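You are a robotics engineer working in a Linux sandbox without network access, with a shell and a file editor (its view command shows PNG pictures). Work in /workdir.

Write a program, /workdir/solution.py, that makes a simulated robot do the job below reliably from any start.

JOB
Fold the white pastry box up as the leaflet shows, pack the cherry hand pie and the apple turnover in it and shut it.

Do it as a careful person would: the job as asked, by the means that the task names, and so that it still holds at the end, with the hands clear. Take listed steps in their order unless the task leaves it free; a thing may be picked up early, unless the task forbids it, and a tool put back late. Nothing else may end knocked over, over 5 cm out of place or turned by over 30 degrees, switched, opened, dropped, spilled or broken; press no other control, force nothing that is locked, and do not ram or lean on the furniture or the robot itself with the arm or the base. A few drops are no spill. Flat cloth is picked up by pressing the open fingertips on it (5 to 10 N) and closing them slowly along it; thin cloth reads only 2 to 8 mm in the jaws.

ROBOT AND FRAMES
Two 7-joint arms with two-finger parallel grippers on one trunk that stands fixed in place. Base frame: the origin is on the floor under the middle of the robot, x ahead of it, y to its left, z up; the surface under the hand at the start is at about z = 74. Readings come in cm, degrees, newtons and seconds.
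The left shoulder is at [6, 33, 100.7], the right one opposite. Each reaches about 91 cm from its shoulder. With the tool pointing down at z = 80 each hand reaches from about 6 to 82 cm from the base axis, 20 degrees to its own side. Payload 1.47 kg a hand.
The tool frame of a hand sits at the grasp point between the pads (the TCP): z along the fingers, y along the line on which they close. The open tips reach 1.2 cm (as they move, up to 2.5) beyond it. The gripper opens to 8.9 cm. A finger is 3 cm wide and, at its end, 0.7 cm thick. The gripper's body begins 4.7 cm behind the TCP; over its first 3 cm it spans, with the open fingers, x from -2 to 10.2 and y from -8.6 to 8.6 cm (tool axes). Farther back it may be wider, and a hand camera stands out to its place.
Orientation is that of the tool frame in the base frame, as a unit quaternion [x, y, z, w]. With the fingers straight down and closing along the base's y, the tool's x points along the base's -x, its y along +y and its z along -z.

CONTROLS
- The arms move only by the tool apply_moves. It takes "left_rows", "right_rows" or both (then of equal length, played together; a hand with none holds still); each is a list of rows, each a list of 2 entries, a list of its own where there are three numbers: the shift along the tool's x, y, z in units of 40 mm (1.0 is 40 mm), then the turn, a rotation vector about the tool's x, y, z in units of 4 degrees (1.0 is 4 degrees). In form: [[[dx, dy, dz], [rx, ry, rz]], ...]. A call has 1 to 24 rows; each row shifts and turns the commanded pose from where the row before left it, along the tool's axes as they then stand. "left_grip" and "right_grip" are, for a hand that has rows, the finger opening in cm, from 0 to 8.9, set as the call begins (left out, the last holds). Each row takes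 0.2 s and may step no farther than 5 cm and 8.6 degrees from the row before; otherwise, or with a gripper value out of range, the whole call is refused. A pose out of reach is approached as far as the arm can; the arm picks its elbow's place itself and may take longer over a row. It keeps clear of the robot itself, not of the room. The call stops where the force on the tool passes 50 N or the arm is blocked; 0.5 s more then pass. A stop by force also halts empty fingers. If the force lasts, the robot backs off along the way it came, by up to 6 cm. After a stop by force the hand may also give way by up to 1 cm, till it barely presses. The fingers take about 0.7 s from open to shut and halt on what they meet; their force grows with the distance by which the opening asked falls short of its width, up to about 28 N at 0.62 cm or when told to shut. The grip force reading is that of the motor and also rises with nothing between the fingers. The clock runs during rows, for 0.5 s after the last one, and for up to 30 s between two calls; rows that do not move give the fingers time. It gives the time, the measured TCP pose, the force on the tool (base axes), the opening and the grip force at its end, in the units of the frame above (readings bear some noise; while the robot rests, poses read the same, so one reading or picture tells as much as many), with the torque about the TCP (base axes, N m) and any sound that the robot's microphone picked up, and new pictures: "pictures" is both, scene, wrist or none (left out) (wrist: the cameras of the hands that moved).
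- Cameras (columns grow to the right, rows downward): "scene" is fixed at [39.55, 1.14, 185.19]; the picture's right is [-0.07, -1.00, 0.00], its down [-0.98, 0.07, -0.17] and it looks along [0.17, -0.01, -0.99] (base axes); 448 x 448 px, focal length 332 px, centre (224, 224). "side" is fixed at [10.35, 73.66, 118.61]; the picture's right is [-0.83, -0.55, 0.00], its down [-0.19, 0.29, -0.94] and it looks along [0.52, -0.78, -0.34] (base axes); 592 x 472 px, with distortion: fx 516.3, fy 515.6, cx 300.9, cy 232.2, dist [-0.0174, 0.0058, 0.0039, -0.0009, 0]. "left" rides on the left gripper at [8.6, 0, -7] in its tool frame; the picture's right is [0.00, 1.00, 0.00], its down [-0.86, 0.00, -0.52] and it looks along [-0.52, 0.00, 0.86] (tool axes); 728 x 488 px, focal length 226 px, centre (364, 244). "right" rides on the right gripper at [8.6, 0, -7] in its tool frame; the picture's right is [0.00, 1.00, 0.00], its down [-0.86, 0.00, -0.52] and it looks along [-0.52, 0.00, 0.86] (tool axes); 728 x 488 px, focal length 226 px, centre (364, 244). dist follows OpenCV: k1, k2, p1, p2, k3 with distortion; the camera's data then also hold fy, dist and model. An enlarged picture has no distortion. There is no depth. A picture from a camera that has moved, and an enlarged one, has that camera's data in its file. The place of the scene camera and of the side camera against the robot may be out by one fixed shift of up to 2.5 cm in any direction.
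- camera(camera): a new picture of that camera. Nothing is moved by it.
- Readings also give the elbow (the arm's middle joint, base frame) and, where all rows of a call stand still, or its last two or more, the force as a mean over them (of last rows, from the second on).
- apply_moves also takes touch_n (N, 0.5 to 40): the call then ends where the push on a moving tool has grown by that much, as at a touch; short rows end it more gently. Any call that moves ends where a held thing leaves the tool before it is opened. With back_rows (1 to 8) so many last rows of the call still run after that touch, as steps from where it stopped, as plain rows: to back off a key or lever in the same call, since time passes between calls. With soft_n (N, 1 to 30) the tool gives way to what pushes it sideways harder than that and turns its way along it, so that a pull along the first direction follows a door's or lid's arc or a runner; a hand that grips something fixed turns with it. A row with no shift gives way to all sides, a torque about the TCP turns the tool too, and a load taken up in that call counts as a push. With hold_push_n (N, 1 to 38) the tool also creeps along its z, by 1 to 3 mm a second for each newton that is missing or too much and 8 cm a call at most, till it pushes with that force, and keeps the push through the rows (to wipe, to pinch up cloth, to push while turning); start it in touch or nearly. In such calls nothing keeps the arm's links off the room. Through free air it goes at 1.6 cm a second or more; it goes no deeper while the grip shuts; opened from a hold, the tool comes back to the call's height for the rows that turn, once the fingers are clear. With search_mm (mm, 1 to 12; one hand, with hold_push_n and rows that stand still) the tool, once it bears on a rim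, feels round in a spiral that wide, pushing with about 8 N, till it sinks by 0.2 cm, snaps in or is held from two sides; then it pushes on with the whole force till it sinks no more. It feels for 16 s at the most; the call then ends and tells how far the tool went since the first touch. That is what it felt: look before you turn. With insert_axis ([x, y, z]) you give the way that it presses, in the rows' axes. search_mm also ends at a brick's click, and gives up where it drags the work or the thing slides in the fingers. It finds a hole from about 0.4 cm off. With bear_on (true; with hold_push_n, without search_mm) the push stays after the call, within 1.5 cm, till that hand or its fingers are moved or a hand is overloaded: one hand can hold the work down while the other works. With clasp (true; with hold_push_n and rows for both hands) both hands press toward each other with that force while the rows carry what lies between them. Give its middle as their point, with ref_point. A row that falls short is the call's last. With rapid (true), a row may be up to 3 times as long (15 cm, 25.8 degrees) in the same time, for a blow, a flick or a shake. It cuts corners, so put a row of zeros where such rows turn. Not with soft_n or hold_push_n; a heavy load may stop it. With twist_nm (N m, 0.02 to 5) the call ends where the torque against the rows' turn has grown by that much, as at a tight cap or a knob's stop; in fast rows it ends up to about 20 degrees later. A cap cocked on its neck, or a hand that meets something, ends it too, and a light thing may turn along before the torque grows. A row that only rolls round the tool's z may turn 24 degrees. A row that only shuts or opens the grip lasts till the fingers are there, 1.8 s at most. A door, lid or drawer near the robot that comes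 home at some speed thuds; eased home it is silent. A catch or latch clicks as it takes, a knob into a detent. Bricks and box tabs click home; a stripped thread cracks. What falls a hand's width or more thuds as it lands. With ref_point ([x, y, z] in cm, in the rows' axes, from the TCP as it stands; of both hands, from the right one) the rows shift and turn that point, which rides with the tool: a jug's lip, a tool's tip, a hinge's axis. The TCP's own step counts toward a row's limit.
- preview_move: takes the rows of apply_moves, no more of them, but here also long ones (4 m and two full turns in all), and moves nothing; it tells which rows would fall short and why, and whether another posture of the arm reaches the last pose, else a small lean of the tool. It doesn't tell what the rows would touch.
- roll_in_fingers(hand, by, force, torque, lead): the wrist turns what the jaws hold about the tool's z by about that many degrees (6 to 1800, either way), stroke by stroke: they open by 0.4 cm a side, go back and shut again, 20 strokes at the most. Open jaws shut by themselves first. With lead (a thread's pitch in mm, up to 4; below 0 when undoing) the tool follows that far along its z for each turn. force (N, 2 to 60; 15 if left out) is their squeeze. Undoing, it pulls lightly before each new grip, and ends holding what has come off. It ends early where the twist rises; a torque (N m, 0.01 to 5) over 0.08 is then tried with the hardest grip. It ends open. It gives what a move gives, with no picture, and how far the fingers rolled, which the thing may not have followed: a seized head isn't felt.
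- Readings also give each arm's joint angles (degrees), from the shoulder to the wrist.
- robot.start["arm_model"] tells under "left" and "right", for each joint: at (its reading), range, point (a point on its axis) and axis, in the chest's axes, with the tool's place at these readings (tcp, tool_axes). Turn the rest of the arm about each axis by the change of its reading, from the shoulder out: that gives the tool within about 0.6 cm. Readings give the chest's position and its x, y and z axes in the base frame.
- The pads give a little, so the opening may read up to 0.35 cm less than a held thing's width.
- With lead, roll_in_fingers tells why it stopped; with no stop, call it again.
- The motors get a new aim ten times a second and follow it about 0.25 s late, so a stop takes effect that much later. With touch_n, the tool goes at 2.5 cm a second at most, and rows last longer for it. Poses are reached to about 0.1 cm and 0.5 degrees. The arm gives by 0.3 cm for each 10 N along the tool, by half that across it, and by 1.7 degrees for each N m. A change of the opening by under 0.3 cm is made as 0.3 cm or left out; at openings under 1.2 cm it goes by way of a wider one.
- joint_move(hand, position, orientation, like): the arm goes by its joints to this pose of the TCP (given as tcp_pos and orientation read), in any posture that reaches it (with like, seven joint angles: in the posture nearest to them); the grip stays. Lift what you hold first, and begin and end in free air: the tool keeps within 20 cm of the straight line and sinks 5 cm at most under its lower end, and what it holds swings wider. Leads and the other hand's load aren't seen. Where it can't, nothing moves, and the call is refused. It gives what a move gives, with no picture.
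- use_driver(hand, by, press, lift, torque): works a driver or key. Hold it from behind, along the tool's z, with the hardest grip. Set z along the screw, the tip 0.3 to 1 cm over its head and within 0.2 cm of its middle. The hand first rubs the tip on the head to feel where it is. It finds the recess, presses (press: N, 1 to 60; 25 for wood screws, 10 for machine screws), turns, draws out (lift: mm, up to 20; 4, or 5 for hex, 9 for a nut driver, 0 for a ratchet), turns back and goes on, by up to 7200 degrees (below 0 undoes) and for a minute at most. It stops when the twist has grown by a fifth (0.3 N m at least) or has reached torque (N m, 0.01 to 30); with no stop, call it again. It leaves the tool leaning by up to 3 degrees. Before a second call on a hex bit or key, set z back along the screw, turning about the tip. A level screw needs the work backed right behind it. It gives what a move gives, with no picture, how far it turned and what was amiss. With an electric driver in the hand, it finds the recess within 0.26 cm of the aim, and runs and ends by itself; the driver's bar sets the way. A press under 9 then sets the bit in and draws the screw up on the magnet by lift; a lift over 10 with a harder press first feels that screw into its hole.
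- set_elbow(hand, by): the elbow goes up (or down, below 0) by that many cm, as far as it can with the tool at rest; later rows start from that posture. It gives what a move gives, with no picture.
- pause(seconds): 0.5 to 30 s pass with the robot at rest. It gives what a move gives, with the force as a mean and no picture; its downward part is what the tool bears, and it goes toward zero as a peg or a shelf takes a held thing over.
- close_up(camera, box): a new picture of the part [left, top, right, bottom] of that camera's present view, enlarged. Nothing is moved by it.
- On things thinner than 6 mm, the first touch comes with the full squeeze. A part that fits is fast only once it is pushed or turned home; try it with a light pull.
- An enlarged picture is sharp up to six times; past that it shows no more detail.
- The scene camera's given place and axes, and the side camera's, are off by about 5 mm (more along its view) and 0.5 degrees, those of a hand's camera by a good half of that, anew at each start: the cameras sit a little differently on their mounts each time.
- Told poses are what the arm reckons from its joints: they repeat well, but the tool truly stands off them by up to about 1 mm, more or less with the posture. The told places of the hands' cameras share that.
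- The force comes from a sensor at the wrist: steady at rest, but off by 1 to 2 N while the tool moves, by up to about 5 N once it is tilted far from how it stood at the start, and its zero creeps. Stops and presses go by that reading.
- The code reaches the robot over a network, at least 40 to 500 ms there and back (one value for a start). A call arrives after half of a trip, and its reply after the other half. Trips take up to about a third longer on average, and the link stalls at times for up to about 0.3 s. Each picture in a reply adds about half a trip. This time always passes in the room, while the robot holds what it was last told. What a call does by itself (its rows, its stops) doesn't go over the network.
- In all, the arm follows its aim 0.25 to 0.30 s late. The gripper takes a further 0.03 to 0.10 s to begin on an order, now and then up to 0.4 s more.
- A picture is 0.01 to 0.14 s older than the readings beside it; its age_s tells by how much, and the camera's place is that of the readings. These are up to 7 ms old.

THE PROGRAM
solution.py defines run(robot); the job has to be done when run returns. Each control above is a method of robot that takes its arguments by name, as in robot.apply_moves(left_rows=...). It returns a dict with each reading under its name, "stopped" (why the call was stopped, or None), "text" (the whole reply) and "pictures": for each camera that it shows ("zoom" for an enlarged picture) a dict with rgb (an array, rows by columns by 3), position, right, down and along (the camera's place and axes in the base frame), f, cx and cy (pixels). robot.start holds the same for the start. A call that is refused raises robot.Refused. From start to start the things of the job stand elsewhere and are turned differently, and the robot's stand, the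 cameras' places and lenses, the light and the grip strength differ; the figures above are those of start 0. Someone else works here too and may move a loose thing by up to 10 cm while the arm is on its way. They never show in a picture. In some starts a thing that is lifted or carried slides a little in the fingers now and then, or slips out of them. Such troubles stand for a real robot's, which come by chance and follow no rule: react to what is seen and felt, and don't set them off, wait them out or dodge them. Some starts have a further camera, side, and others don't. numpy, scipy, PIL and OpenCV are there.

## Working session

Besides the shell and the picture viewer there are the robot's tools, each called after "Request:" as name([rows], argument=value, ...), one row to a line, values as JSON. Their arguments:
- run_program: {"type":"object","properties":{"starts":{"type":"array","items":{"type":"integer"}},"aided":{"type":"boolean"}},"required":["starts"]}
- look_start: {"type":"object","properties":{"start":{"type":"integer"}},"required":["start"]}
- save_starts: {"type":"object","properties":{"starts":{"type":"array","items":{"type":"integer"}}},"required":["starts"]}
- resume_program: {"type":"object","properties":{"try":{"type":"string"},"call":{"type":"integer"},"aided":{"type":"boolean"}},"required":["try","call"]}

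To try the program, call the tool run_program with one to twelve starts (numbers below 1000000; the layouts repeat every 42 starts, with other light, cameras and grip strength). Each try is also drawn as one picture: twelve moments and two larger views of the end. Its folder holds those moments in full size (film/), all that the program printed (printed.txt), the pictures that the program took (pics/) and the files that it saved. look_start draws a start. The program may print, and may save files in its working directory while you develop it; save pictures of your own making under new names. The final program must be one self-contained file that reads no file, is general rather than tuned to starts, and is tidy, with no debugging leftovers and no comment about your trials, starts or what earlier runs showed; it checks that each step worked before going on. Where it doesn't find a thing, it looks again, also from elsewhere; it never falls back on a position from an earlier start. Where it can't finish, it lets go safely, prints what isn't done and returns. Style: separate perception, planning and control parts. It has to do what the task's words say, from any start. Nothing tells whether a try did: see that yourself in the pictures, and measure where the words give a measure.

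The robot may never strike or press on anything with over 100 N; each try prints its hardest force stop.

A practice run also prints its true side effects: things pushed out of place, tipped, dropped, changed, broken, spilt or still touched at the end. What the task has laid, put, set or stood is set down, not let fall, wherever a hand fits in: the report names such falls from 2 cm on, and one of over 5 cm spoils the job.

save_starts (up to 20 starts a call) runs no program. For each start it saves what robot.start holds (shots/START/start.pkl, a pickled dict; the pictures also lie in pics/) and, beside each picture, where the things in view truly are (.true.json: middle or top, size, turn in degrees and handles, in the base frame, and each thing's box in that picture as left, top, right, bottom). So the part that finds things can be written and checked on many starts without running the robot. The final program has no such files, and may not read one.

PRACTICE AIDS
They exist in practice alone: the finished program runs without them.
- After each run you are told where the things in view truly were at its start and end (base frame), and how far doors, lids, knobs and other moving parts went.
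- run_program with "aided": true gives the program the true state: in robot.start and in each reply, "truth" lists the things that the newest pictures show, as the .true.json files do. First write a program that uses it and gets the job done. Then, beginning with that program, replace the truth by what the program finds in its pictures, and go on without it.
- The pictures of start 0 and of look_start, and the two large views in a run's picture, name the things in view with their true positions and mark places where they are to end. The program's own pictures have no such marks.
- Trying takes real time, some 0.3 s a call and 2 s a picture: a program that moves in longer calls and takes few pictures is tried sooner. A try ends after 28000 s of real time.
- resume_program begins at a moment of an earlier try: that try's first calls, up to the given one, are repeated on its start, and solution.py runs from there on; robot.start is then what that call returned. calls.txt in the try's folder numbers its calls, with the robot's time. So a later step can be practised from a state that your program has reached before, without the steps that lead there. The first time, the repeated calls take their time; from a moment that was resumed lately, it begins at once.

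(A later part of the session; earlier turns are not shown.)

```bash
cd /workdir; cat src/c1_model.py
```

```text
# ======================================================================
# Perception
# ======================================================================

Panel = namedtuple("Panel", "parent hinge outward outline")
Marks = namedtuple("Marks", "panel point along inward crease")
Edges = namedtuple("Edges", "mark point along pixel normal skyline")

EAR_OUTLINES = {FRONT: [(9.3, EAR_V), (14.42, EAR_V), (14.42, 12.8), (13.45, 14.71), (9.3, 14.71)],
                BACK: [(9.3, EAR_V), (14.39, EAR_V), (14.39, 12.65), (13.35, 14.58), (9.3, 14.58)]}
WING_OUTLINE = [(0.0, 0.4), (1.0, 0.68), (1.7, 1.08), (2.78, 2.22), (3.7, 3.62),
                (WING_HEIGHT, 5.56), (WING_HEIGHT, 14.84), (0.0, 16.72)]
TAB_LENGTH = 0.19
MARK_SPACING = 0.45
MOUNT_DOUBT = np.full(6, 0.3)
WORK_MIDDLE = (54.0, 0.0)
NARROW, WIDE = (3.0, 3.0, 6.0), (13.0, 13.0, 30.0)

# Ways in which the chains of panels at the front and at the back tend to stand.
POSTURES = {("front wall", "rim", "inner wall"): [(0, 0, 0), (14, 0, 0), (41, 0, 0),
                                                  (41, 0, 40), (52, 35, 76), (90, 90, 90)],
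            ("back wall", "lid"): [(2, -2), (25, -2), (5, 25), (22, 38), (45, 36), (60, 55), (88, 70), (88, 92)]}


def mirrored(half):
    """A whole outline from its half with u > 0."""
    return [*half, *((-u, v) for u, v in reversed(half))]


def cut_blank():
    """The panels as they lie in the flat blank, each after the one that it hangs on."""
    panels = {}

    def add(name, parent, outward, hinge, outline):
        outline = np.array([(u, v, 0.0) for u, v in outline])
        if np.cross(outline[1] - outline[0], outline[2] - outline[1])[2] < 0.0:
            outline = outline[::-1]
        outward = np.array([*outward, 0.0])
        panels[name] = Panel(parent, hinge * outward, outward, outline)

    top, rim, inner = HALF_U + SIDE_HEIGHT, HALF_V + WALL_HEIGHT, HALF_V + WALL_HEIGHT + RIM
    add("base", None, (0, 0), 0.0, mirrored([(HALF_U, -HALF_V), (HALF_U, HALF_V)]))
    for side in (NEAR, FAR):
        add(SIDE[side], "base", (side, 0), HALF_U,
            [(side * u, v) for u, v in ((HALF_U, -EAR_V), (top, -EAR_V), (top, EAR_V), (HALF_U, EAR_V))])
        for end in (FRONT, BACK):
            add(EAR[side, end], SIDE[side], (0, end), EAR_V, [(side * u, end * v) for u, v in EAR_OUTLINES[end]])
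    add("front wall", "base", (0, -1), HALF_V, mirrored([(HALF_U, -HALF_V), (HALF_U, -rim)]))
    add("rim", "front wall", (0, -1), rim, mirrored([(8.95, -rim), (8.95, -inner)]))
    add("inner wall", "rim", (0, -1), inner, mirrored([(8.9, -inner), (8.65, 0.03 - inner - INNER_HEIGHT)]))
    add("back wall", "base", (0, 1), HALF_V, mirrored([(HALF_U, HALF_V), (HALF_U, LID_V)]))
    add("lid", "back wall", (0, 1), LID_V, mirrored([(LID_HALF_U, LID_V), (LID_HALF_U, FLAP_V)]))
    add("flap", "lid", (0, 1), FLAP_V, mirrored([(8.3, FLAP_V), (7.15, FLAP_V + FLAP_HEIGHT)]))
    for side in (NEAR, FAR):
        add(WING[side], "lid", (side, 0), LID_HALF_U,
            [(side * (LID_HALF_U + depth), LID_V + distance) for depth, distance in WING_OUTLINE])
    return [panels[name] for name in ("base", *CREASES)]


PANELS = cut_blank()
PARENTS = [None, *(("base", *CREASES).index(panel.parent) for panel in PANELS[1:])]


def mark_edges():
    """Points along the panels' edges, each with the panel whose crease it lies on (0 for a cut edge)."""
    marks = []
    for index, panel in enumerate(PANELS):
        hinged = [other for other in range(1, len(PANELS)) if index in (other, PARENTS[other])]
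        for start, end in zip(panel.outline, np.roll(panel.outline, -1, axis=0)):
            along, count = unit(end - start), int(np.linalg.norm(end - start) / MARK_SPACING)
            crease = [other for other in hinged
                      if np.allclose((np.array([start, end]) - PANELS[other].hinge) @ PANELS[other].outward, 0.0)]
            marks += [(index, start + (step + 0.5) / count * (end - start), along, np.cross(UP, along), sum(crease))
                      for step in range(count)]
    marks = Marks(*map(np.array, zip(*marks)))
    u, v, _ = marks.point.T
    marks.point[(v < -20.0) & (np.abs(np.abs(u) - 5.05) < 1.75), 1] -= TAB_LENGTH
    return marks


def lineage():
    """For each panel, the creases that move it."""
    moves = np.zeros((len(PANELS), len(PANELS)), bool)
    for index in range(1, len(PANELS)):
        moves[index] = moves[PARENTS[index]]
        moves[index, index] = True
    return moves[:, 1:]


MARKS = mark_edges()
MOVED_BY = lineage()


class Card:
    """The panels of a box, placed in the room."""

    def __init__(self, box):
        self.box = box
        self.folds = np.array([0.0, *(box.angles[crease] for crease in CREASES)])
        axes, origins = [box.axes], [box.at(0.0, 0.0, CARD / 2)]
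        for panel, parent, angle in zip(PANELS[1:], PARENTS[1:], self.folds[1:]):
            fold = turn(np.cross(panel.outward, UP), angle)
            axes.append(axes[parent] @ fold)
            origins.append(origins[parent] + axes[parent] @ (panel.hinge - fold @ panel.hinge))
        self.axes, self.origins = np.array(axes), np.array(origins)

    def place(self, index, points):
        return self.origins[index] + points @ self.axes[index].T

    def hides(self, eye, points):
        """Which of some points lie behind a panel."""
        hidden = np.zeros(len(points), bool)
        for panel, axes, origin in zip(PANELS, self.axes, self.origins):
            start, ends = (eye - origin) @ axes, (points - origin) @ axes
            behind = np.flatnonzero(ends[:, 2] * np.sign(start[2]) < -0.02)
            hits = start + (ends[behind] - start) * (start[2] / (start[2] - ends[behind, 2]))[:, None]
            inward = np.cross(UP, np.roll(panel.outline, -1, axis=0) - panel.outline)
            hidden[behind] |= (hits @ inward.T > (panel.outline * inward).sum(axis=1)).all(axis=1)
        return hidden

    def cover(self, view):
        """The pixels that the card covers."""
        mask = np.zeros(view.hidden.shape, np.uint8)
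        for index, panel in enumerate(PANELS):
            pixels, depth = view.project(self.place(index, panel.outline))
            if depth.min() > 1.0:
                cv2.fillConvexPoly(mask, np.round(16.0 * pixels).astype(np.int32), 1, shift=4)
        return mask

    def edges(self, view):
        """The marks that show in a view; those on the skyline have no card beyond them."""
        axes = self.axes[MARKS.panel]
        point, along, inward = (np.einsum("nij,nj->ni", axes, flat) for flat in MARKS[1:4])
        point = point + self.origins[MARKS.panel]
        fold = self.folds[MARKS.crease]
        face = np.sign(((view.eye - point) * axes[:, :, 2]).sum(axis=1))
        mitre = np.tan(np.radians(np.clip(fold, -100.0, 100.0)) / 2)
        point = point + CARD / 2 * face[:, None] * (axes[:, :, 2] + mitre[:, None] * inward)
        pixel, depth = view.project(point)
        tangent = view.project(point + 0.05 * along)[0] - pixel
        normal = tangent[:, ::-1] * (1.0, -1.0) / (np.linalg.norm(tangent, axis=1, keepdims=True) + 1e-9)
        normal *= np.sign(((pixel - view.project(point + 0.05 * inward)[0]) * normal).sum(axis=1, keepdims=True))
        cover = self.cover(view)
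        shown = ((depth > 3.0) & ~view.lookup(view.hidden, pixel, True) & ~self.hides(view.eye, point)
                 & ((MARKS.crease == 0) | (np.abs(fold) > 25.0)) & (view.lookup(cover, pixel - 2.5 * normal, 0) > 0))
        skyline = view.lookup(cover, pixel + 3.0 * normal, 0) == 0
        return Edges(np.flatnonzero(shown), *(column[shown] for column in (point, along, pixel, normal, skyline)))

    def motions(self, edges):
        """How the marks move with the box's x, y and heading and with each crease, per cm or degree."""
        points = edges.point
        motions = np.zeros((len(points), 3 + len(CREASES), 3))
        motions[:, 0, 0] = motions[:, 1, 1] = 1.0
        motions[:, 2] = np.radians(np.cross(UP, points - self.box.origin))
        for index, panel in enumerate(PANELS[1:], 1):
            axis = self.box.sense * self.axes[index] @ np.cross(panel.outward, UP)
            motions[:, 2 + index] = np.radians(np.cross(axis, points - self.place(index, panel.hinge)))
        motions[:, 3:] *= MOVED_BY[MARKS.panel[edges.mark], :, None]
        return motions


class View:
    """A picture with its camera.  `mount` is how that camera sits off its told place (cm and degrees)."""

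    def __init__(self, camera, picture, robot_parts, mount):
        self.camera, self.f = camera, picture["f"]
        self.middle = np.array([picture["cx"], picture["cy"]]) - 0.5
        self.told = (np.array(picture["position"], float),
                     Rotation.from_matrix(np.array([picture[key] for key in ("right", "down", "along")]).T).as_matrix())
        self.remount(mount)
        self.rgb = cv2.GaussianBlur(picture["rgb"].astype(np.float32), (0, 0), 0.6)
        rows, columns = np.indices(self.rgb.shape[:2])
        rays = np.dstack([(np.dstack([columns, rows]) - self.middle) / self.f, np.ones(rows.shape)]) @ self.axes.T
        rays /= np.linalg.norm(rays, axis=2, keepdims=True)
        self.hidden = np.zeros(rows.shape, bool)
        for centre, radius in robot_parts:
            distance = np.linalg.norm(centre - self.eye)
            if distance > 1.3 * radius:
                self.hidden |= rays @ (centre - self.eye) > np.sqrt(distance ** 2 - radius ** 2)
        ground = self.eye + rays * ((TABLE_HEIGHT - self.eye[2]) / np.minimum(rays[..., 2:], -0.01))
        red, blue = self.rgb[..., 0], self.rgb[..., 2]
        self.brown = (blue < 0.6 * red) & (red > 70.0) & ~self.hidden
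        self.wood = self.brown & (np.abs(ground[..., :2] - WORK_MIDDLE) < (22.0, 52.0)).all(axis=2)
        if self.wood.sum() < 500:
            self.wood = ~self.hidden
        wood = np.percentile((blue / (red + 1.0))[self.wood], 35.0)
        # The blue that is left when the wood's share is taken off: high on card, and nil on wood in any light.
        self.white = blue - wood * red
        self.bright = red + 25.0
        self.shade = np.log(self.rgb.mean(axis=2) + 10.0)

    def remount(self, mount):
        position, axes = self.told
        self.eye = position + axes @ mount[:3]
        self.axes = axes @ Rotation.from_rotvec(np.radians(mount[3:])).as_matrix()

    def project(self, points):
        local = (points - self.eye) @ self.axes
        return self.middle + self.f * local[..., :2] / np.maximum(local[..., 2:], 0.1), local[..., 2]

    @staticmethod
    def lookup(image, pixels, outside):
        index = np.round(pixels).astype(int)
        within = np.clip(index, 0, np.array(image.shape[::-1]) - 1)
        return np.where((within == index).all(axis=-1), image[within[..., 1], within[..., 0]], outside)

    def card_map(self, blur):
        """From -1 on wood to 1 on card, and 0 where the robot is in the way."""
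        card = np.clip((self.white / self.bright - 0.17) / 0.08, -1.0, 1.0)
        return cv2.GaussianBlur(np.where(self.hidden, 0.0, card).astype(np.float32), (0, 0), blur)

    def over_wood(self, image):
        """How far an image exceeds what is usual on the wood, both on the whole table and nearby."""
        usual = np.median(image[self.wood])
        nearby = ndimage.median_filter(np.where(self.brown, image, usual)[4::8, 4::8], 21)
        return image - np.maximum(cv2.resize(nearby, image.shape[::-1]), usual)

    def crust_map(self):
        """From 0 on wood and card to 1 on pastry, which has less green and blue than wood of the same redness."""
        red, green, blue = np.moveaxis(self.rgb, 2, 0)
        no_blue = self.over_wood(0.0016 * red - (blue + 4.0) / (red + 1.0))
        no_green = 0.0011 * red - (green + 4.0) / (red + 1.0)
        no_green -= np.median(no_green[self.wood])
        crust = np.minimum(np.minimum((no_blue - 0.045) / 0.06, (no_green + 0.02) / 0.04), (red - 40.0) / 25.0)
        return np.clip(np.minimum(crust, (green / (red + 1.0) - 0.22) / 0.1), 0.0, 1.0).astype(np.float32)

    def match(self, edges, radius):
        """Search across each edge for its like in the picture.  Gives the offsets and strengths of the finds."""
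        offsets = np.arange(-radius - 2.5, radius + 2.6, 0.5)
        across = (edges.pixel[:, None] + offsets[:, None] * edges.normal[:, None]).astype(np.float32)
        beside = (edges.normal[:, None, ::-1] * (1.0, -1.0)).astype(np.float32)
        white, bright, shade = (sum(cv2.remap(image, across + step * beside, None, cv2.INTER_LINEAR,
                                              borderMode=cv2.BORDER_REPLICATE) for step in (-1, 0, 1)) / 3.0
                                for image in (self.white, self.bright, self.shade))

        def at(profile, offset):
            first = 5 + int(2 * offset)
            return profile[:, first:first + len(offsets) - 10]

        pale = white / bright
        on_card = np.clip((at(pale, -2.5) - 0.05) / 0.08, 0.0, 1.0)
        off_card = np.clip((0.42 - at(pale, 2.5)) / 0.15, 0.0, 1.0)
        outer = (at(white, -1.0) - at(white, 1.0)) / at(bright, -2.0) / 0.22 * on_card * off_card
        inner = np.abs(at(shade, -1.0) - at(shade, 1.0)) / 0.22 * on_card
        response = np.where(edges.skyline[:, None], np.maximum(outer, 0.5 * np.minimum(inner, 1.0) * off_card), inner)
        offsets, rows = offsets[5:-5], np.arange(len(response))
        peaks = response >= ndimage.maximum_filter1d(response, 3, axis=1)
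        best = np.argmax(np.clip(response, 0.0, 1.0) * peaks * (1.0 - 0.5 * (offsets / radius) ** 2), axis=1)
        before, peak, after = (response[rows, np.clip(best + step, 0, len(offsets) - 1)] for step in (-1, 0, 1))
        fine = np.clip(0.25 * (after - before) / (2 * peak - before - after + 1e-6), -0.25, 0.25)
        strength = np.clip(peak, 0.0, 1.0) * (np.abs(offsets[best]) < radius)
        return offsets[best] + fine, np.where(at(pale, -2.5).max(axis=1) < 0.05, -1.0, strength)


def state_of(box):
    return np.array([*box.origin[:2], box.heading, *(box.angles[crease] for crease in CREASES)])


def box_from(state, table):
    return Box((*state[:2], table), state[2], dict(zip(CREASES, state[3:])))


def judge(box, views):
    """How well the pictures bear a box out: the sum of the evidence, and the share of its skyline that is found."""
    card, evidence, found = Card(box), 0.0, []
    for view in views:
        edges = card.edges(view)
        if len(edges.mark):
            offset, strength = view.match(edges, 3.0)
            support = np.where(strength < 0.0, -0.7, strength * (1.0 - (offset / 3.0) ** 2))
            evidence += np.where(edges.skyline, support - 0.35, 0.6 * (support - 0.2)).sum()
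            found += list(support[edges.skyline] > 0.3)
    return evidence, np.sum(found) / max(len(found), 50)


def refine(box, prior, doubt, views, radii, mounts=None):
    """Pull the model's edges onto those in the pictures, keeping near a prior state as far as `doubt` says.

    If `mounts` are given, they are fitted too.
    """
    cameras = list(mounts or ())
    state = np.concatenate([state_of(box), *(mounts[camera] for camera in cameras)])
    stiffness = np.concatenate([doubt, *[MOUNT_DOUBT] * len(cameras)]) ** -2.0
    prior = np.concatenate([prior, np.zeros(6 * len(cameras))])
    size = len(doubt)
    for radius in radii:
        card, rows, offsets, weights = Card(box), [], [], []
        for view in views:
            edges = card.edges(view)
            if not len(edges.mark):
                continue
            offset, strength = view.match(edges, radius)
            rays = edges.point - view.eye
            depth = rays @ view.axes[:, 2]
            slant = ((edges.pixel - view.middle) * edges.normal).sum(axis=1)
            pull = np.c_[view.f * edges.normal, -slant] @ view.axes.T / depth[:, None]
            row = np.zeros((len(pull), len(state)))
            row[:, :size] = np.einsum("nkj,nj->nk", card.motions(edges), pull)
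            if view.camera in cameras:
                first = size + 6 * cameras.index(view.camera)
                row[:, first:first + 6] = -np.c_[pull @ view.axes, np.radians(np.cross(rays, pull)) @ view.axes]
            rows.append(row)
            offsets.append(offset)
            weights.append(np.clip(strength - 0.25, 0.0, None) * np.where(edges.skyline, 1.0, 0.35))
        if not rows:
            break
        rows, offsets, weights = map(np.concatenate, (rows, offsets, weights))
        away, step = prior - state, np.zeros(len(state))
        away[2] = wrap(away[2])
        for scale in radius * np.array([1.0, 0.5, 0.3, 0.3]):
            robust = weights / (1.0 + ((offsets - rows @ step) / scale) ** 2) ** 2 / max(1.0, radius / 3.0) ** 2
            step = np.linalg.solve(rows.T @ (robust[:, None] * rows) + np.diag(stiffness),
                                   rows.T @ (robust * offsets) + stiffness * away)
        state = state + step
        box = box_from(state[:size], box.origin[2])
        for index, camera in enumerate(cameras):
            mounts[camera] = state[size + 6 * index:size + 6 * index + 6]
        for view in views:
            if view.camera in cameras:
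                view.remount(mounts[view.camera])
    return box


def scan(box, views, spans, steps):
    """Slide and turn a box over a grid (x, y, heading) to where it best covers card and leaves wood free."""
    grid = np.stack(np.meshgrid(*(np.arange(-(span // step), span // step + 1) * step
                                  for span, step in zip(spans[:2], steps[:2]))), axis=-1).reshape(-1, 1, 2)
    spins = np.arange(-(spans[2] // steps[2]), spans[2] // steps[2] + 1) * steps[2]
    card, scores = Card(box), np.zeros((len(spins), len(grid)))
    for view in views:
        points, signs = probes(card, view, 0.8 * steps[0])
        card_map = view.card_map(0.3 * steps[0] * view.f / np.linalg.norm(box.origin - view.eye))
        for index, spin in enumerate(spins):
            turned = box.origin + (points - box.origin) @ turn(UP, spin).T
            pixels, _ = view.project(turned + np.pad(grid, ((0, 0), (0, 0), (0, 1))))
            scores[index] += view.lookup(card_map, pixels, 0.0) @ signs
    spin, place = np.unravel_index(scores.argmax(), scores.shape)
    return Box(box.origin + (*grid[place, 0], 0.0), box.heading + spins[spin], box.angles)


def probes(card, view, margin):
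    """Points a little inside (+1) and outside (-1) of the card's skyline as a camera would see it."""
    marks = slice(None, None, 4)
    axes = card.axes[MARKS.panel[marks]]
    point, inward = (np.einsum("nij,nj->ni", axes, flat[marks]) for flat in (MARKS.point, MARKS.inward))
    point = point + card.origins[MARKS.panel[marks]]
    inside, outside = point + margin * inward, point - margin * inward
    clear = ~card.hides(view.eye, view.eye + 3.0 * (outside - view.eye))
    return np.concatenate([inside[clear], outside[clear]]), np.repeat([1.0, -1.0], clear.sum())


def seek_angle(box, crease, expected, views):
    """The box with one crease at the angle that the pictures bear out best."""
    lever = {"back wall": 24.0, "lid": 18.0, "front wall": 11.0}.get(crease, 6.0)
    low = -80.0 if crease in EAR.values() else -3.0
    boxes = [box] + [box.folded({crease: angle}) for angle in np.arange(low, 112.0, 28.0 / lever)]
    return max(boxes, key=lambda trial: judge(trial, views)[0] - 0.1 * min(abs(trial.angles[crease] - expected), 40.0))


def fit_box(expected, loose, views, spans=NARROW):
    """The box near an expected one that the pictures bear out best.  The `loose` creases may stand at any angle."""
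    doubt = np.array([3.0, 3.0, 6.0, *(15.0 if crease in loose else 2.0 for crease in CREASES)])
    prior = state_of(expected)
    box = scan(expected, views, spans, (1.0, 1.0, 3.0))
    prior[:3] = state_of(box)[:3]
    box = refine(box, prior, doubt, views, (8.0, 6.0, 4.0))
    for chain, postures in POSTURES.items():
        if set(chain) <= set(loose):
            starts = [box.folded(dict(zip(chain, posture))) for posture in postures]
            rivals = [refine(start, state_of(start), doubt, views, (8.0, 6.0, 4.0)) for start in starts]
            box = max([box, *rivals], key=lambda trial: judge(trial, views)[0] + 5.0 * (trial is box))
            for crease in chain:
                prior[3 + CREASES.index(crease)] = box.angles[crease]
    for index, crease in enumerate(CREASES):
        if crease in loose and crease != "rim":
            box = seek_angle(box, crease, prior[3 + index], views)
            box = refine(box, prior, doubt, views, (4.0,))
    return refine(box, prior, doubt, views, (4.0, 3.0, 3.0, 2.0))
```

```bash
cd /workdir; cat src/c2_pastry.py; cat dev/e32.py; cat dev/mk.sh; cat dev/dbg.py; cat dev/pm.py; ls dev
```

```text
def outline_stencil(name, angle, cell):
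    """Weights that count a pastry's area and, less and against it, a band round it."""
    half = int(7.0 / cell)
    mask = np.zeros((2 * half + 1,) * 2, np.uint8)
    corners = Pastry(name, np.zeros(3), compass(angle)).outline[:, 1::-1] / cell + half
    cv2.fillConvexPoly(mask, np.round(16.0 * corners).astype(np.int32), 255, cv2.LINE_AA, 4)
    inside = mask.astype(np.float32) / 255.0
    band = (ndimage.distance_transform_edt(mask < 128) * cell < 1.3) - inside
    return inside * cell ** 2, np.clip(band, 0.0, 1.0).astype(np.float32) * cell ** 2


def find_pastries(view, centre, spans, cell):
    """What looks like pastry round a spot on the table: for each such thing, how well each outline fits it."""
    x, y = (np.arange(-span - 7.0, span + 7.0, cell) for span in spans)
    grid = centre + np.stack(np.broadcast_arrays(x[:, None], y, 0.8), axis=-1)
    pixels, depth = view.project(grid)
    seen = ((depth > 1.0) & ~view.lookup(view.hidden, pixels, True)).astype(np.float32)
    crust = seen * cv2.remap(view.crust_map(), pixels.astype(np.float32), None, cv2.INTER_LINEAR)
    crust = ndimage.grey_closing(crust, 1 + 2 * round(0.4 / cell))
    angles = np.arange(0.0, 360.0, 30.0 * cell)
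    scores, cost = {}, 0.7 * seen + 0.3
    for name in OUTLINES:
        stencils = [outline_stencil(name, angle, cell) for angle in angles]
        scores[name] = np.array([cv2.filter2D(crust, -1, 2.0 * inside - band) - cv2.filter2D(cost, -1, inside)
                                 for inside, band in stencils])
    best = np.max([score.max(axis=0) for score in scores.values()], axis=0)
    finds = []
    for row, column in np.argwhere((best == ndimage.maximum_filter(best, int(8.0 / cell))) & (best > 8.0)):
        near = np.linalg.norm(grid - grid[row, column], axis=2) < 2.5
        fits = {}
        for name, score in scores.items():
            turning, place = np.unravel_index(score[:, near].argmax(), (len(angles), near.sum()))
            fits[name] = (score[:, near].max(), Pastry(name, grid[near][place] - 0.8 * UP, compass(angles[turning])))
        finds.append(fits)
    return finds


def name_pastries(finds, known):
    """Give each name to the find that it suits best, minding where the pastries were last seen."""
    def worth(name, fits):
        if fits is None:
            return 12.0
        score, pastry = fits[name]
        return score - (min(0.5 * np.linalg.norm(pastry.centre - known[name].centre), 7.0) if name in known else 0.0)

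    pairs = [{PIE: pie, TURNOVER: turnover} for pie in (*finds, None) for turnover in (*finds, None)
             if not (pie and turnover) or np.linalg.norm(pie[PIE][1].centre - turnover[TURNOVER][1].centre) > 4.8]
    best = max(pairs, key=lambda pair: sum(worth(name, fits) for name, fits in pair.items()))
    return {name: fits[name][1] for name, fits in best.items() if fits}


def find_standing(views, box, edge):
    """Points at the back of the table that pale things such as the leaflet cover in every view."""
    x, y = np.arange(edge + 28.0, edge + 62.0), np.arange(-65.0, 66.0)
    grid = np.stack(np.broadcast_arrays(x[:, None], y, box.origin[2]), axis=-1)
    covered, bare = np.zeros((2, len(x), len(y)), bool)
    for view in views:
        pixels, _ = view.project(grid)
        by_box = cv2.dilate(Card(box).cover(view), np.ones((9, 9), np.uint8)) > 0
        seen = ~view.lookup(view.hidden | by_box, pixels, True)
        pale = ndimage.binary_closing(view.lookup(view.card_map(0.7), pixels, 0.0) > -0.7, np.ones((3, 3)))
        covered |= seen & pale
        bare |= seen & ~pale
    return grid[ndimage.binary_dilation(ndimage.binary_opening(covered & ~bare, np.ones((3, 3))))]


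class Eyes:
    """Takes pictures and finds the box and the pastries in them."""

    def __init__(self, body):
        self.body = body
        self.mounts = {arm.name: np.zeros(6) for arm in body.arms}

    def view(self, camera):
        picture = self.body.picture(camera)
        robot_parts = [ball for arm in self.body.arms for ball in arm.bulk()]
        return View(camera, picture, robot_parts, self.mounts.get(camera, np.zeros(6)))

    def overview(self):
        return [self.view(camera) for camera in (*self.mounts, "scene")]

    def calibrate(self, blank, views):
        """Learn how the hands' cameras sit from views of the flat blank.  Gives the blank if all views agree.

        All views together fix the blank's heading.  Each camera is then fitted by itself,
        as the two arms reckon their places a little differently.
        """
        mounts, flat = {camera: np.zeros(6) for camera in self.mounts}, [0.01] * len(CREASES)
        blank = fit_box(blank, (), views[-2:], WIDE)
        blank = Box(blank.origin, blank.heading)
        blank = refine(blank, state_of(blank), np.array([2.0, 2.0, 4.0, *flat]), views,
                       (12.0, 9.0, 6.0, 4.0, 3.0, 3.0, 2.0, 2.0), mounts)
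        for camera in self.mounts:
            own, mount = [view for view in views if view.camera == camera], {camera: mounts[camera]}
            seen = refine(blank, state_of(blank), np.array([0.15, 0.15, 0.02, *flat]), own,
                          (6.0, 6.0, 4.0, 3.0, 3.0, 2.0, 2.0), mount)
            if min(judge(seen, [view])[1] for view in own) < 0.6:
                return None
            mounts.update(mount)
        self.mounts = mounts
        return blank

    @staticmethod
    def measure(expected, loose, free, views):
        """The box near where it is expected, or None.  If the `loose` creases do not explain it, `free` ones may."""
        box = fit_box(expected, loose, views)
        if judge(box, views)[1] > 0.78:
            return box
        box = max((box, fit_box(expected, free, views, WIDE)), key=lambda fit: judge(fit, views)[0])
        return box if judge(box, views)[1] > 0.72 else None

    @staticmethod
    def search(shape, loose, views):
        """A box that is folded about like another, anywhere on the table, or None."""
        middle = Box((*WORK_MIDDLE, shape.origin[2]), shape.heading, shape.angles)
        box = scan(middle, views, (20.0, 46.0, 180.0), (2.0, 2.0, 6.0))
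        close = [view for view in views if view.camera != "scene"]
        box = fit_box(Box(box.origin, box.heading, shape.angles), loose, close)
        return box if judge(box, close)[1] > 0.55 else None

    @staticmethod
    def pastries(views, known, table, around=None):
        """The pastries that show on the whole table or, more finely, round a spot."""
        centre, spans, cell = ((62.0, 0.0), (40.0, 62.0), 0.35) if around is None else (around[:2], (13.0, 13.0), 0.18)
        finds = [(np.linalg.norm(fits[PIE][1].centre - view.eye), fits) for view in views
                 for fits in find_pastries(view, np.array([*centre, table]), spans, cell)]
        return name_pastries([{name: (score - 0.15 * max(distance - 50.0, 0.0), pastry)
                               for name, (score, pastry) in fits.items()} for distance, fits in finds], known)



TRACE[0]=1; QQ[0]=1
_mv=Body.move
def _dmove(self,paths,*a,**k):
    try: return _mv(self,paths,*a,**k)
    except Trouble as t:
        if 'did not get' in str(t):
            for arm,path in paths.items(): print(f"[{NCALL[0]}] MISS {arm.name} goal {path[-1][0]} z {np.round(path[-1][1][:,2],2).tolist()} x {np.round(path[-1][1][:,0],2).tolist()} at {arm.pose[0]} elbow {arm.reading('elbow')}")
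            print('   TEXT',self.readings['text'][:900].replace('\n',' | '))
        raise
Body.move=_dmove
def run(robot): dev_run(robot)
#!/bin/bash
cd /workdir; cat src/*.py dev/dbg.py "$@" > solution.py; python3 -m py_compile solution.py
# ---------------- development aids ----------------
import pickle, time, builtins
def print(*a):
    t=' '.join(str(x) for x in a)
    with open('log.txt','a') as f: f.write(t+'\n')
    if not t.startswith(('[','==','   ')) and 'click' not in t: builtins.print(f'@{NCALL[0]}',t[:200])
np.set_printoptions(precision=1, suppress=True, linewidth=200)
SHORT={'near side':'NS','far side':'FS','near front ear':'NFE','far front ear':'FFE','near back ear':'NBE','far back ear':'FBE','front wall':'FW','rim':'WT','inner wall':'IW','back wall':'BW','lid':'LID','flap':'FL','near wing':'NW','far wing':'FWG'}
TRACE=[0]; QQ=[0]; TRUTH={}; FRESH=set(); NCALL=[0]; RECORD=[]; NPIC=[0]; JOB=[None]; STATES={}
def _note(rep):
    if rep.get('truth'): FRESH.clear()
    for t in rep.get('truth',[]) or []:
        k=t['name'].replace('white pastry box ',''); TRUTH[k]=t; FRESH.add(k)
_call=Body.call
def _dcall(self,control,**a):
    NCALL[0]+=1
    if TRACE[0]>1 and control=='apply_moves': a['pictures']='scene'
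    if control in('joint_move','set_elbow'): q0=self.readings[a['hand']+'_joint angles']; t0=self.readings['clock']
    rep=_call(self,control,**a); _note(rep)
    if TRACE[0]>1 and control=='apply_moves': NPIC[0]+=len(rep['pictures'])
    if TRACE[0] and control=='apply_moves' and JOB[0].box:
        b=JOB[0].box; t=''
        for arm in self.arms:
            if arm.name+'_rows' in a: t+=f" {'F' if arm is JOB[0].front else 'R'} tip {b.local(arm.tip)} f {arm.force@b.axes} gap {arm.gap:.2f}/{arm.squeeze:.1f} n={len(a[arm.name+'_rows'])}"+(f" q {np.round(arm.reading('joint angles')).astype(int)}" if QQ[0] else '')
        if TRACE[0]>1: tb=true_box(); t+=' | '+show(tb,LAST[1]); LAST[1]=tb
        print(f"   {NCALL[0]}{t} {(rep['stopped'] or '')[:60]}")
    if control in('joint_move','set_elbow'):
        print(f"[{NCALL[0]}] {control} {a['hand']} {np.round(q0).astype(int)} -> {np.round(rep[a['hand']+'_joint angles']).astype(int)} dt {rep['clock']-t0:.1f} {rep['stopped'] or ''}")
    if control=='camera':
        NPIC[0]+=1; rep['pictures'][a['camera']]['n']=NPIC[0]
    for line in rep.get('text','').split('\n'):
        if any(w in line for w in ('thud','heard','out of reach')): print('  !!',NCALL[0],line[:150].replace('approached as far as the arm can',''))
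    return rep
Body.call=_dcall
def truth_name(crease,sense):
    n={'rim':'wall top','flap':'lid flap'}.get(crease,crease).replace('wing','lid wing')
    return n.replace('near','left' if sense>0 else 'right').replace('far','right' if sense>0 else 'left')
def true_box(prior=None,fresh=None):
    t=TRUTH['white pastry box']; b=Box([*t['centre'][:2],74.0],t['yaw']+90,prior and prior.angles)
    for c in CREASES:
        k=truth_name(c,b.sense)
        if k in (fresh if fresh is not None else TRUTH) and 'now' in TRUTH[k]: b.angles[c]=TRUTH[k]['now']
    return b
def show(b,ref=None):
    return f"({b.origin[0]:.1f},{b.origin[1]:.1f},{b.heading:.0f}) "+' '.join(f"{SHORT[c]}={b.angles[c]:.0f}" for c in CREASES if abs(b.angles[c]-(ref.angles[c] if ref else 0))>2.5)
def true_pastry(name):
    t=TRUTH[name]; return Pastry(name,np.array([*t['centre'][:2],74.0]),compass(t['yaw']))
def record(kind,pics,**more):
    RECORD.append(dict(kind=kind,call=NCALL[0],pics=[p['n'] for p in pics],truth={k:dict(v) for k,v in TRUTH.items()},readings={k:v for k,v in JOB[0].body.readings.items() if k not in('pictures','truth','text','arm_model')},**more))
    pickle.dump(RECORD,open('record.pkl','wb'))
def plain(b): return (b.origin.tolist(),b.heading,dict(b.angles))
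LAST=[None,None]
_view,_measure,_search,_past,_cal=Eyes.view,Eyes.measure,Eyes.search,Eyes.pastries,Eyes.calibrate
def _dview(self,camera):
    v=_view(self,camera); v.n=NPIC[0]; v.fresh=set(FRESH); return v
def _rec(kind,views,**more):
    record(kind,[{'n':v.n} for v in views],mounts=dict(JOB[0].eyes.mounts),fresh=set().union(*[v.fresh for v in views]),**more)
def versus(b,views):
    if b is None: return 'NONE'
    t=f"q {judge(b,[v for v in views if v.camera!='scene'])[1]:.2f}"
    if not TRUTH: return t
    fresh=set().union(*[v.fresh for v in views]); tb=true_box(); d=tb.local(b.origin)
    bad=[f"{SHORT[c]}={b.angles[c]:.0f}/{tb.angles[c]:.0f}" for c in CREASES if truth_name(c,tb.sense) in fresh and abs(b.angles[c]-tb.angles[c])>(12 if c in('rim','inner wall','flap') else 5)]
    if np.abs(d[:2]).max()>0.4 or abs(wrap(b.heading-tb.heading))>1.2: bad.append('POSE')
    return t+f" err {d[0]:+.2f} {d[1]:+.2f} {wrap(b.heading-tb.heading):+.1f} "+('BAD '+' '.join(bad) if bad else '')
def _dmeasure(expected,loose,free,views):
    t=time.process_time(); b=_measure(expected,loose,free,views); t=time.process_time()-t
    _rec('measure',views,expected=plain(expected),loose=set(loose),free=set(free),got=b and plain(b))
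    print(f"[{NCALL[0]}] {JOB[0].body.readings['clock']:.0f}s {''.join(v.camera[0] for v in views)} {show(b,LAST[0]) if b else ''} | {versus(b,views)} cpu {t:.1f}"); LAST[0]=Box(*plain(b)) if b else LAST[0]; return b
def _dsearch(shape,loose,views):
    t=time.process_time(); b=_search(shape,loose,views); t=time.process_time()-t
    _rec('search',views,expected=plain(shape),loose=set(loose),got=b and plain(b))
    print(f"[{NCALL[0]}] search {show(b) if b else ''} | {versus(b,views)} cpu {t:.1f}"); return b
def _dcal(self,blank,views):
    b=_cal(self,blank,views); _rec('calibrate',views,expected=plain(blank))
    print(f"[{NCALL[0]}] calibrate {show(b) if b else ''} | {versus(b,views)} each {[round(float(judge(b or blank,[v])[1]),2) for v in views]}"); return b
def _dpast(views,known,table,around=None):
    P=_past(views,known,table,around); _rec('pastries',views,known={n:(p.centre,p.direction) for n,p in known.items()},around=around); t=''
    for n,p in P.items():
        t+=f" {n[0]} {p.centre[:2]} {bearing(p.direction):.0f}"
        if n in TRUTH:
            q=true_pastry(n); e=np.linalg.norm(level(p.centre-q.centre)); a=wrap(bearing(p.direction)-bearing(q.direction)); t+=f" err {e:.1f} {a:+.0f}"+(' BAD' if e>1.5 or abs(a)>15 else '')
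    print(f"[{NCALL[0]}] pastries{t}"); return P
Eyes.view,Eyes.calibrate=_dview,_dcal
Eyes.measure,Eyes.search,Eyes.pastries=map(staticmethod,(_dmeasure,_dsearch,_dpast))
def dev_run(robot,first=0,last=99,state=None):
    _note(robot.start); job=JOB[0]=Job(robot)
    if state:
        job.box=Box(*state['box']); job.edge=state['edge']; job.front,job.rear=job.body.arms[::-job.box.sense]
        job.stations=plan_stations(job.edge,job.table,job.box.sense); job.holder=state['holder'] and getattr(job.body,state['holder'])
        job.pastries={n:Pastry(n,*map(np.array,p)) for n,p in state['pastries'].items()}; NCALL[0]=state['call']
        if first>5: job.free-=TRAY
        job.packed={k:int(np.sign(v)) for k,v in state.get('packed',{}).items()}
        job.body.table_corner=(job.edge,job.table); job.station=job.stations[0 if first<7 else 1 if first<9 else 2]
        if state.get('mounts'): job.eyes.mounts={k:np.array(v) for k,v in state['mounts'].items()}
    for i,(name,step) in list(enumerate(job.steps+[('end',None)]))[first:last+2]:
        if job.box:
            STATES[i]=dict(call=NCALL[0],box=plain(job.box),edge=job.edge,packed={k:float(v) for k,v in job.packed.items()},holder=job.holder and job.holder.name,pastries={n:(p.centre.tolist(),p.direction.tolist()) for n,p in job.pastries.items()},mounts={k:v.tolist() for k,v in getattr(job.eyes,'mounts',{}).items()})
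            pickle.dump(STATES,open('states.pkl','wb'))
        if i>last or step is None: break
        print(f"== {i} {name} @{NCALL[0]}"+(f" edge {job.edge:.1f} table {job.table:.2f}" if i==1 else ''))
        try: step()
        except Trouble as t:
            job.let_go(); print('STOPPED',t); return
    print('DONE')
#!/usr/bin/env python3
"""dev/pm.py RUN FIRSTCALL LASTCALL OUT [cols] [camera]: mosaic of the program's pictures with their call numbers"""
import sys,glob,os,cv2,numpy as np
def picmap(run):
    calls=[l.split() for l in open(f'/workdir/runs/{run}/calls.txt')]
    cams=[(int(c[0]),float(c[1])) for c in calls if len(c)>3 and c[3]=='camera']
    pics=sorted(p for p in glob.glob(f'/workdir/runs/{run}/pics/*.png') if not os.path.basename(p).startswith('000'))
    assert len(cams)==len(pics),(len(cams),len(pics))
    return [(c,t,p) for (c,t),p in zip(cams,pics)]
if __name__=='__main__':
    run,a,b,out=sys.argv[1],int(sys.argv[2]),int(sys.argv[3]),sys.argv[4]
    cols=int(sys.argv[5]) if len(sys.argv)>5 else 4
    cam=sys.argv[6] if len(sys.argv)>6 else ''
    W=1600//cols; H=W*488//728
    tiles=[]
    for c,t,p in picmap(run):
        if a<=c<=b and cam in os.path.basename(p):
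            im=cv2.imread(p); s=min(W/im.shape[1],H/im.shape[0]); im=cv2.resize(im,None,fx=s,fy=s,interpolation=cv2.INTER_AREA)
            tile=np.zeros((H,W,3),np.uint8); tile[:im.shape[0],:im.shape[1]]=im[:H,:W]
            cv2.putText(tile,f'{c} {t:.0f}s {os.path.basename(p)[:-4]}',(3,14),0,0.5,(0,255,255),1); tiles.append(tile)
    while len(tiles)%cols: tiles.append(np.zeros((H,W,3),np.uint8))
    cv2.imwrite(out,np.vstack([np.hstack(tiles[i:i+cols]) for i in range(0,len(tiles),cols)]))
_res.py
aided.py
data.py
dbg.py
dry.py
e1.py
e10.py
e11.py
e12.py
e13.py
e14.py
e15.py
e16.py
e17.py
e18.py
e19.py
e2.py
e20.py
e21.py
e22.py
e23.py
e24.py
e25.py
e26.py
e27.py
e3.py
e30.py
e31.py
e32.py
e4.py
e5.py
e6.py
e7.py
e8.py
e9.py
g1.py
g2.py
h23.py
kin.py
lib0.py
lib1.py
mk.sh
mos.py
off2.py
offline.py
p1.py
pl.py
pm.py
pt.py
rep.sh
res.py
res2.py
show.py
solution_078.py
solution_082.py
src_backup_a
src_backup_b
src_backup_c
src_backup_d
src_backup_e
src_backup_f
src_backup_g
t1.py
t2.py
t3.py
t4.py
t5.py
t6.py
t7.py
t8.py
t9.py
top.py
util.py
x1.py
x2.py
z.py
```

```bash
cd /workdir; sed -n 1,230p src/d_plan.py
```

```text
# ======================================================================
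# Planning
# ======================================================================

Stations = namedtuple("Stations", "tray lid packing")

SLOT_U, SLOT_V = 3.6, -0.8
BERTH, LANE = HALF_U + 7.0, HALF_U + 8.1
PASTRY_GAP = 7.2
SURVEY_PLACES = (27.0, 15.0, 40.0)

# How far (cm, degrees) the box may lie from its station.
ROUGHLY, AT_THE_EDGE, DRAGGED, CARRIED = (4.0, 12.0), (2.0, 6.0), (1.3, 3.0), (0.7, 2.5)


def plan_stations(edge, table, sense):
    """Where the box lies while the tray is folded, while the lid is lifted, and from then on.

    At the first two the near panels hang over the table's edge, so that a finger
    gets under them.  The nearer the edge is, the farther the lid has to lie from
    the shoulder of the hand that lifts it.
    """
    def station(x, y, heading=90.0):
        return Box((x, sense * y, table), sense * heading)

    return Stations(tray=station(edge + 10.8, np.interp(edge, [27.0, 42.0], [-1.0, -8.0])),
                    lid=station(edge + 9.8, np.interp(edge, [27.0, 32.0, 37.0, 42.0], [-37.0, -33.0, -25.0, -12.0])),
                    packing=station(edge + np.interp(edge, [34.0, 42.0], [12.5, 10.5]),
                                    np.interp(edge, [27.0, 42.0], [-10.0, 3.0]),
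                                    np.interp(edge, [36.0, 42.0], [90.0, 95.0])))


def blank_areas(box):
    """Rectangles (box, u range, v range) that cover the flat blank."""
    return [(box, (-14.6, 14.6), (-14.6, 14.6)), (box, (-13.5, 13.5), (14.6, 31.5)), (box, (-8.7, 8.7), (-20.2, 36.2))]


def work_areas(blank, stations):
    """Rectangles on the table over which the card or the fingers pass."""
    areas = [area for share in np.linspace(0.2, 1.0, 5) for area in blank_areas(blank.towards(stations.tray, share))]
    areas += [(stations.tray, (-15.0, 19.0), (-14.0, 14.0)), (stations.tray, (-3.0, 3.0), (-26.0, 0.0))]
    return areas + lid_areas(stations.tray, stations)


def lid_areas(box, stations):
    """Rectangles over which the card or the fingers pass once the tray is folded."""
    _, lid, packing = stations
    places = [box.towards(lid, 0.5), lid, lid.towards(packing, 0.5), packing]
    areas = [area for place in places
             for area in ((place, (-9.5, 9.5), (-11.0, 36.2)), (place, (-13.5, 13.5), (15.0, 31.5)))]
    return areas + [(packing, (0.0, 16.0), (25.0, 36.0)), (packing, (-3.0, 3.0), (-26.0, 43.0))]


def clearance(points, areas):
    """How far some points stay from the nearest of some rectangles."""
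    gaps = []
    for box, across, along in areas:
        u, v, _ = box.local(points).T
        gaps.append(np.hypot(u - np.clip(u, *across), v - np.clip(v, *along)).min())
    return min(gaps)


def lid_footprint(box):
    """Points on the table under the upright lid."""
    return np.array([box.at(u, v) for u in sweep(-LID_HALF_U, LID_HALF_U, 2.0) for v in sweep(HALF_V, 17.0, 2.0)])


def distances(points, obstacles):
    """For each of some points, how far the nearest obstacle is as seen from above."""
    return cdist(np.array(points)[:, :2], obstacles[:, :2]).min(axis=1, initial=100.0)


def crowding(pose, gap, obstacles):
    """How much a hand lacks of staying a centimetre off some obstacles."""
    centres, radii = zip(*hand_bulk(pose, gap))
    return max(0.0, 1.0 - (distances(centres, obstacles) - radii).min())


def parking_spot(arm, pastry, areas, edge, obstacles):
    """The nearest spot in reach that is clear of the work and of the things at the back of the table."""
    def room(spot):
        return min(clearance(spot + outline, areas), distances([spot], obstacles)[0] - 10.0, 3.0)

    outline = np.array([(x, y, 0.0) for x in (-2.6, 2.6) for y in (-4.8, 0.0, 4.8)])
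    spots = [np.array([edge + depth, arm.side * y, pastry.centre[2]])
             for depth in np.arange(8.0, 33.1, 1.0) for y in np.arange(20.0, 50.1, 2.0)]
    best = max((spot for spot in spots if arm.reach(spot) < ARM_REACH - 0.5),
               key=lambda spot: (room(spot), -np.linalg.norm(spot - pastry.centre)))
    return Pastry(pastry.name, best, np.cross(UP, AHEAD))


def drag_spots(blank, goal, front, rear, edge):
    """For each hand a spot on the blank that it can press on all the way to the goal."""
    def usable(arm, spot):
        return all(point[0] > edge + 3.0 and arm.reach(point) < ARM_REACH
                   for point in (blank.at(*spot), goal.at(*spot)))

    flat = [(u, v) for v in (-17.0, -12.0, -7.0) for u in (0.0, -6.0, 6.0)]
    choices = {front: flat if blank.angles[SIDE[FAR]] < 45.0 else [(0.0, -3.0), (0.0, 1.0)],
               rear: [(u, v) for v in (27.0, 22.0, 17.0) for u in (0.0, 6.0, -6.0)]}
    spots = {arm: next((spot for spot in options if usable(arm, spot)), None) for arm, options in choices.items()}
    if None in spots.values():
        raise Trouble("the blank lies out of reach")
    return spots


def sweep(first, last, step):
    return np.linspace(first, last, int(np.ceil(abs(last - first) / step)) + 1)


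def survey_pose(arm, y):
    """A pose from which a hand's camera sees its half of the table."""
    return np.array([45.0, arm.side * y, 112.0]), aim(leaning(-AHEAD, 34.0), AHEAD)


def look_pose(arm, box, v, height):
    """A pose from which a hand's camera sees the whole width of the box."""
    return arm.within_reach((box.at(-1.6, v, height), aim(-UP, box.u)))


def study_pose(arm, point, spin):
    """A pose over a point, with the camera turned off the way in which the arm reaches out."""
    return arm.within_reach((point, aim(-UP, turn(UP, spin) @ level(point - arm.shoulder))))


def peer_pose(arm, point, distance=16.0):
    """A pose with the fingers pointing at a spot on the table."""
    outward = unit(level(point - arm.shoulder))
    fingers = leaning(-outward, np.interp(arm.reach(point), [62.0, 88.0], [0.0, 35.0]))
    return point - distance * fingers, aim(fingers, outward)


def fold_pose(hinge, inward, length, angle, tilt, camera, depth=1.5, floor=None):
    """The tool pose that holds a panel at an angle with the blade's narrow side.

    The panel turns about a level crease through `hinge`, towards `inward`.  Its
    edge rests on the blade `depth` above the end till the panel lies along the
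    blade; from there on the blade's corner bears on its face.  `camera` is +1
    if the camera leads and -1 if it trails.  The blade stays above `floor`.
    """
    panel = -inward * cosd(angle) + UP * sind(angle)
    outside = -inward * sind(angle) - UP * cosd(angle)
    fingers = leaning(-inward, tilt)
    corner = hinge + length * panel + CARD / 2 * outside
    if angle >= 90 - tilt:
        corner = corner - depth * panel
    elif floor is None:
        corner = corner + depth * fingers
    else:
        corner = corner + min(depth, (corner[2] - floor - 2 * BLADE_HALF_WIDTH * sind(tilt)) / cosd(tilt)) * fingers
    return pose_at(corner, aim(fingers, camera * inward), (camera * BLADE_HALF_WIDTH, 0.0, TIP))


def blank_lift_pose(box, angle):
    """The blade under the near edge of the blank, which turns about the far side's crease."""
    pose = fold_pose(box.at(HALF_U, 4.0, CARD / 2), box.u, 2 * HALF_U + SIDE_HEIGHT, angle, 20.0, 1, 1.8)
    return shifted(pose, 0.15 * box.u)


def side_pose(box, side, angle):
    """The blade against a side wall."""
    hinge = box.at(side * HALF_U, -4.0 * side, CARD / 2)
    if side == FAR:
        return fold_pose(hinge, -box.u, SIDE_HEIGHT, angle, 0.0, -1, floor=box.origin[2] + 0.2)
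    tilt = np.interp(angle, [90.0, 150.0], [20.0, 0.0])
    return shifted(fold_pose(hinge, box.u, SIDE_HEIGHT, angle, tilt, 1), 0.15 * (angle < 62) * box.u)


def upright_pose(box, side, distance):
    """The blade at a distance from where a side wall stands when it is upright."""
    return pose_at(box.at(side * (HALF_U + CARD / 2 + BLADE_HALF_WIDTH + distance), -4.0, 3.0), aim(-UP, box.u))


def easing_pose(box, side, end, angle):
    """The blade inside the tray, against the top edge of a side wall."""
    edge = HALF_U + SIDE_HEIGHT * cosd(angle) - CARD / 2
    return pose_at(box.at(side * (edge - BLADE_HALF_WIDTH), 6.0 * end, 4.0), aim(-UP, box.u))


def ear_pose(box, side, end, angle):
    """The blade against an ear, along the ear's crease."""
    outward, onward, slope = side * box.u, end * box.v, box.angles[SIDE[side]]
    crease = outward * cosd(slope) + UP * sind(slope)
    inward = -outward * sind(slope) + UP * cosd(slope)
    ear = onward * cosd(angle) + inward * sind(angle)
    outside = onward * sind(angle) - inward * cosd(angle)
    axes = aim(-crease, box.u)
    reach = BLADE_HALF_WIDTH * abs(outside @ axes[:, 0]) + 1.2 * abs(outside @ axes[:, 1])
    root = box.at(side * HALF_U, end * EAR_V, CARD / 2)
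    return pose_at(root + 3.0 * crease + 3.6 * ear + (reach + CARD / 2) * outside, axes)


def side_grip(box):
    """The jaws astride the near side, and the way up that side."""
    slope = box.angles[SIDE[NEAR]]
    upward = box.along(-cosd(slope), 0.0, sind(slope))
    return (box.at(-HALF_U, 3.0) + 4.2 * upward, aim(-upward * cosd(25.0) - box.v * sind(25.0), box.v)), upward


def front_wall_pose(box, angle):
    """The blade against the end of the front wall, while the inner wall is still in line with it."""
    return fold_pose(box.at(0.0, -HALF_V, CARD / 2), box.v, 11.0, angle, 20.0, -1, 1.8, box.origin[2] + 0.2)


def inner_wall_grip(box, front, bend, distance=5.6):
    """The jaws astride the inner wall, which is bent against the front wall."""
    point = box.at(0.0, -HALF_V, CARD / 2)
    for length, angle in ((WALL_HEIGHT, front), (RIM, front + bend / 2), (distance, front + bend)):
        point = point + length * box.rising(180.0 - angle)
    return point, aim(leaning(-box.v, 90.0 - front - bend), box.u)


def jaw_pose(box, finger, v, w, gap, tilt=0.0):
    """Open jaws across the front wall, with the inner (+1) or outer (-1) finger's end at a place."""
    axes = aim(leaning(-box.v, tilt), box.u)
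    return pose_at(box.at(5.0, v, w), axes, (0.0, finger * np.sign(axes[:, 1] @ box.v) * gap / 2, TIP))


def rim_press_pose(box):
    """The blade just over the rim of the front wall, clear of the hand that holds that wall."""
    return pose_at(box.at(-5.2, -8.45, 7.0), aim(leaning(box.along(-0.7, 0.7), 28.0), -box.v))


def tray_grip(box):
    """The jaws astride the locked front wall."""
    return box.at(0.0, -HALF_V + RIM / 2, 5.0), aim(-UP, box.u)


def lid_slope(box):
    """The slope of the line from the back wall's foot to the lid's end."""
```

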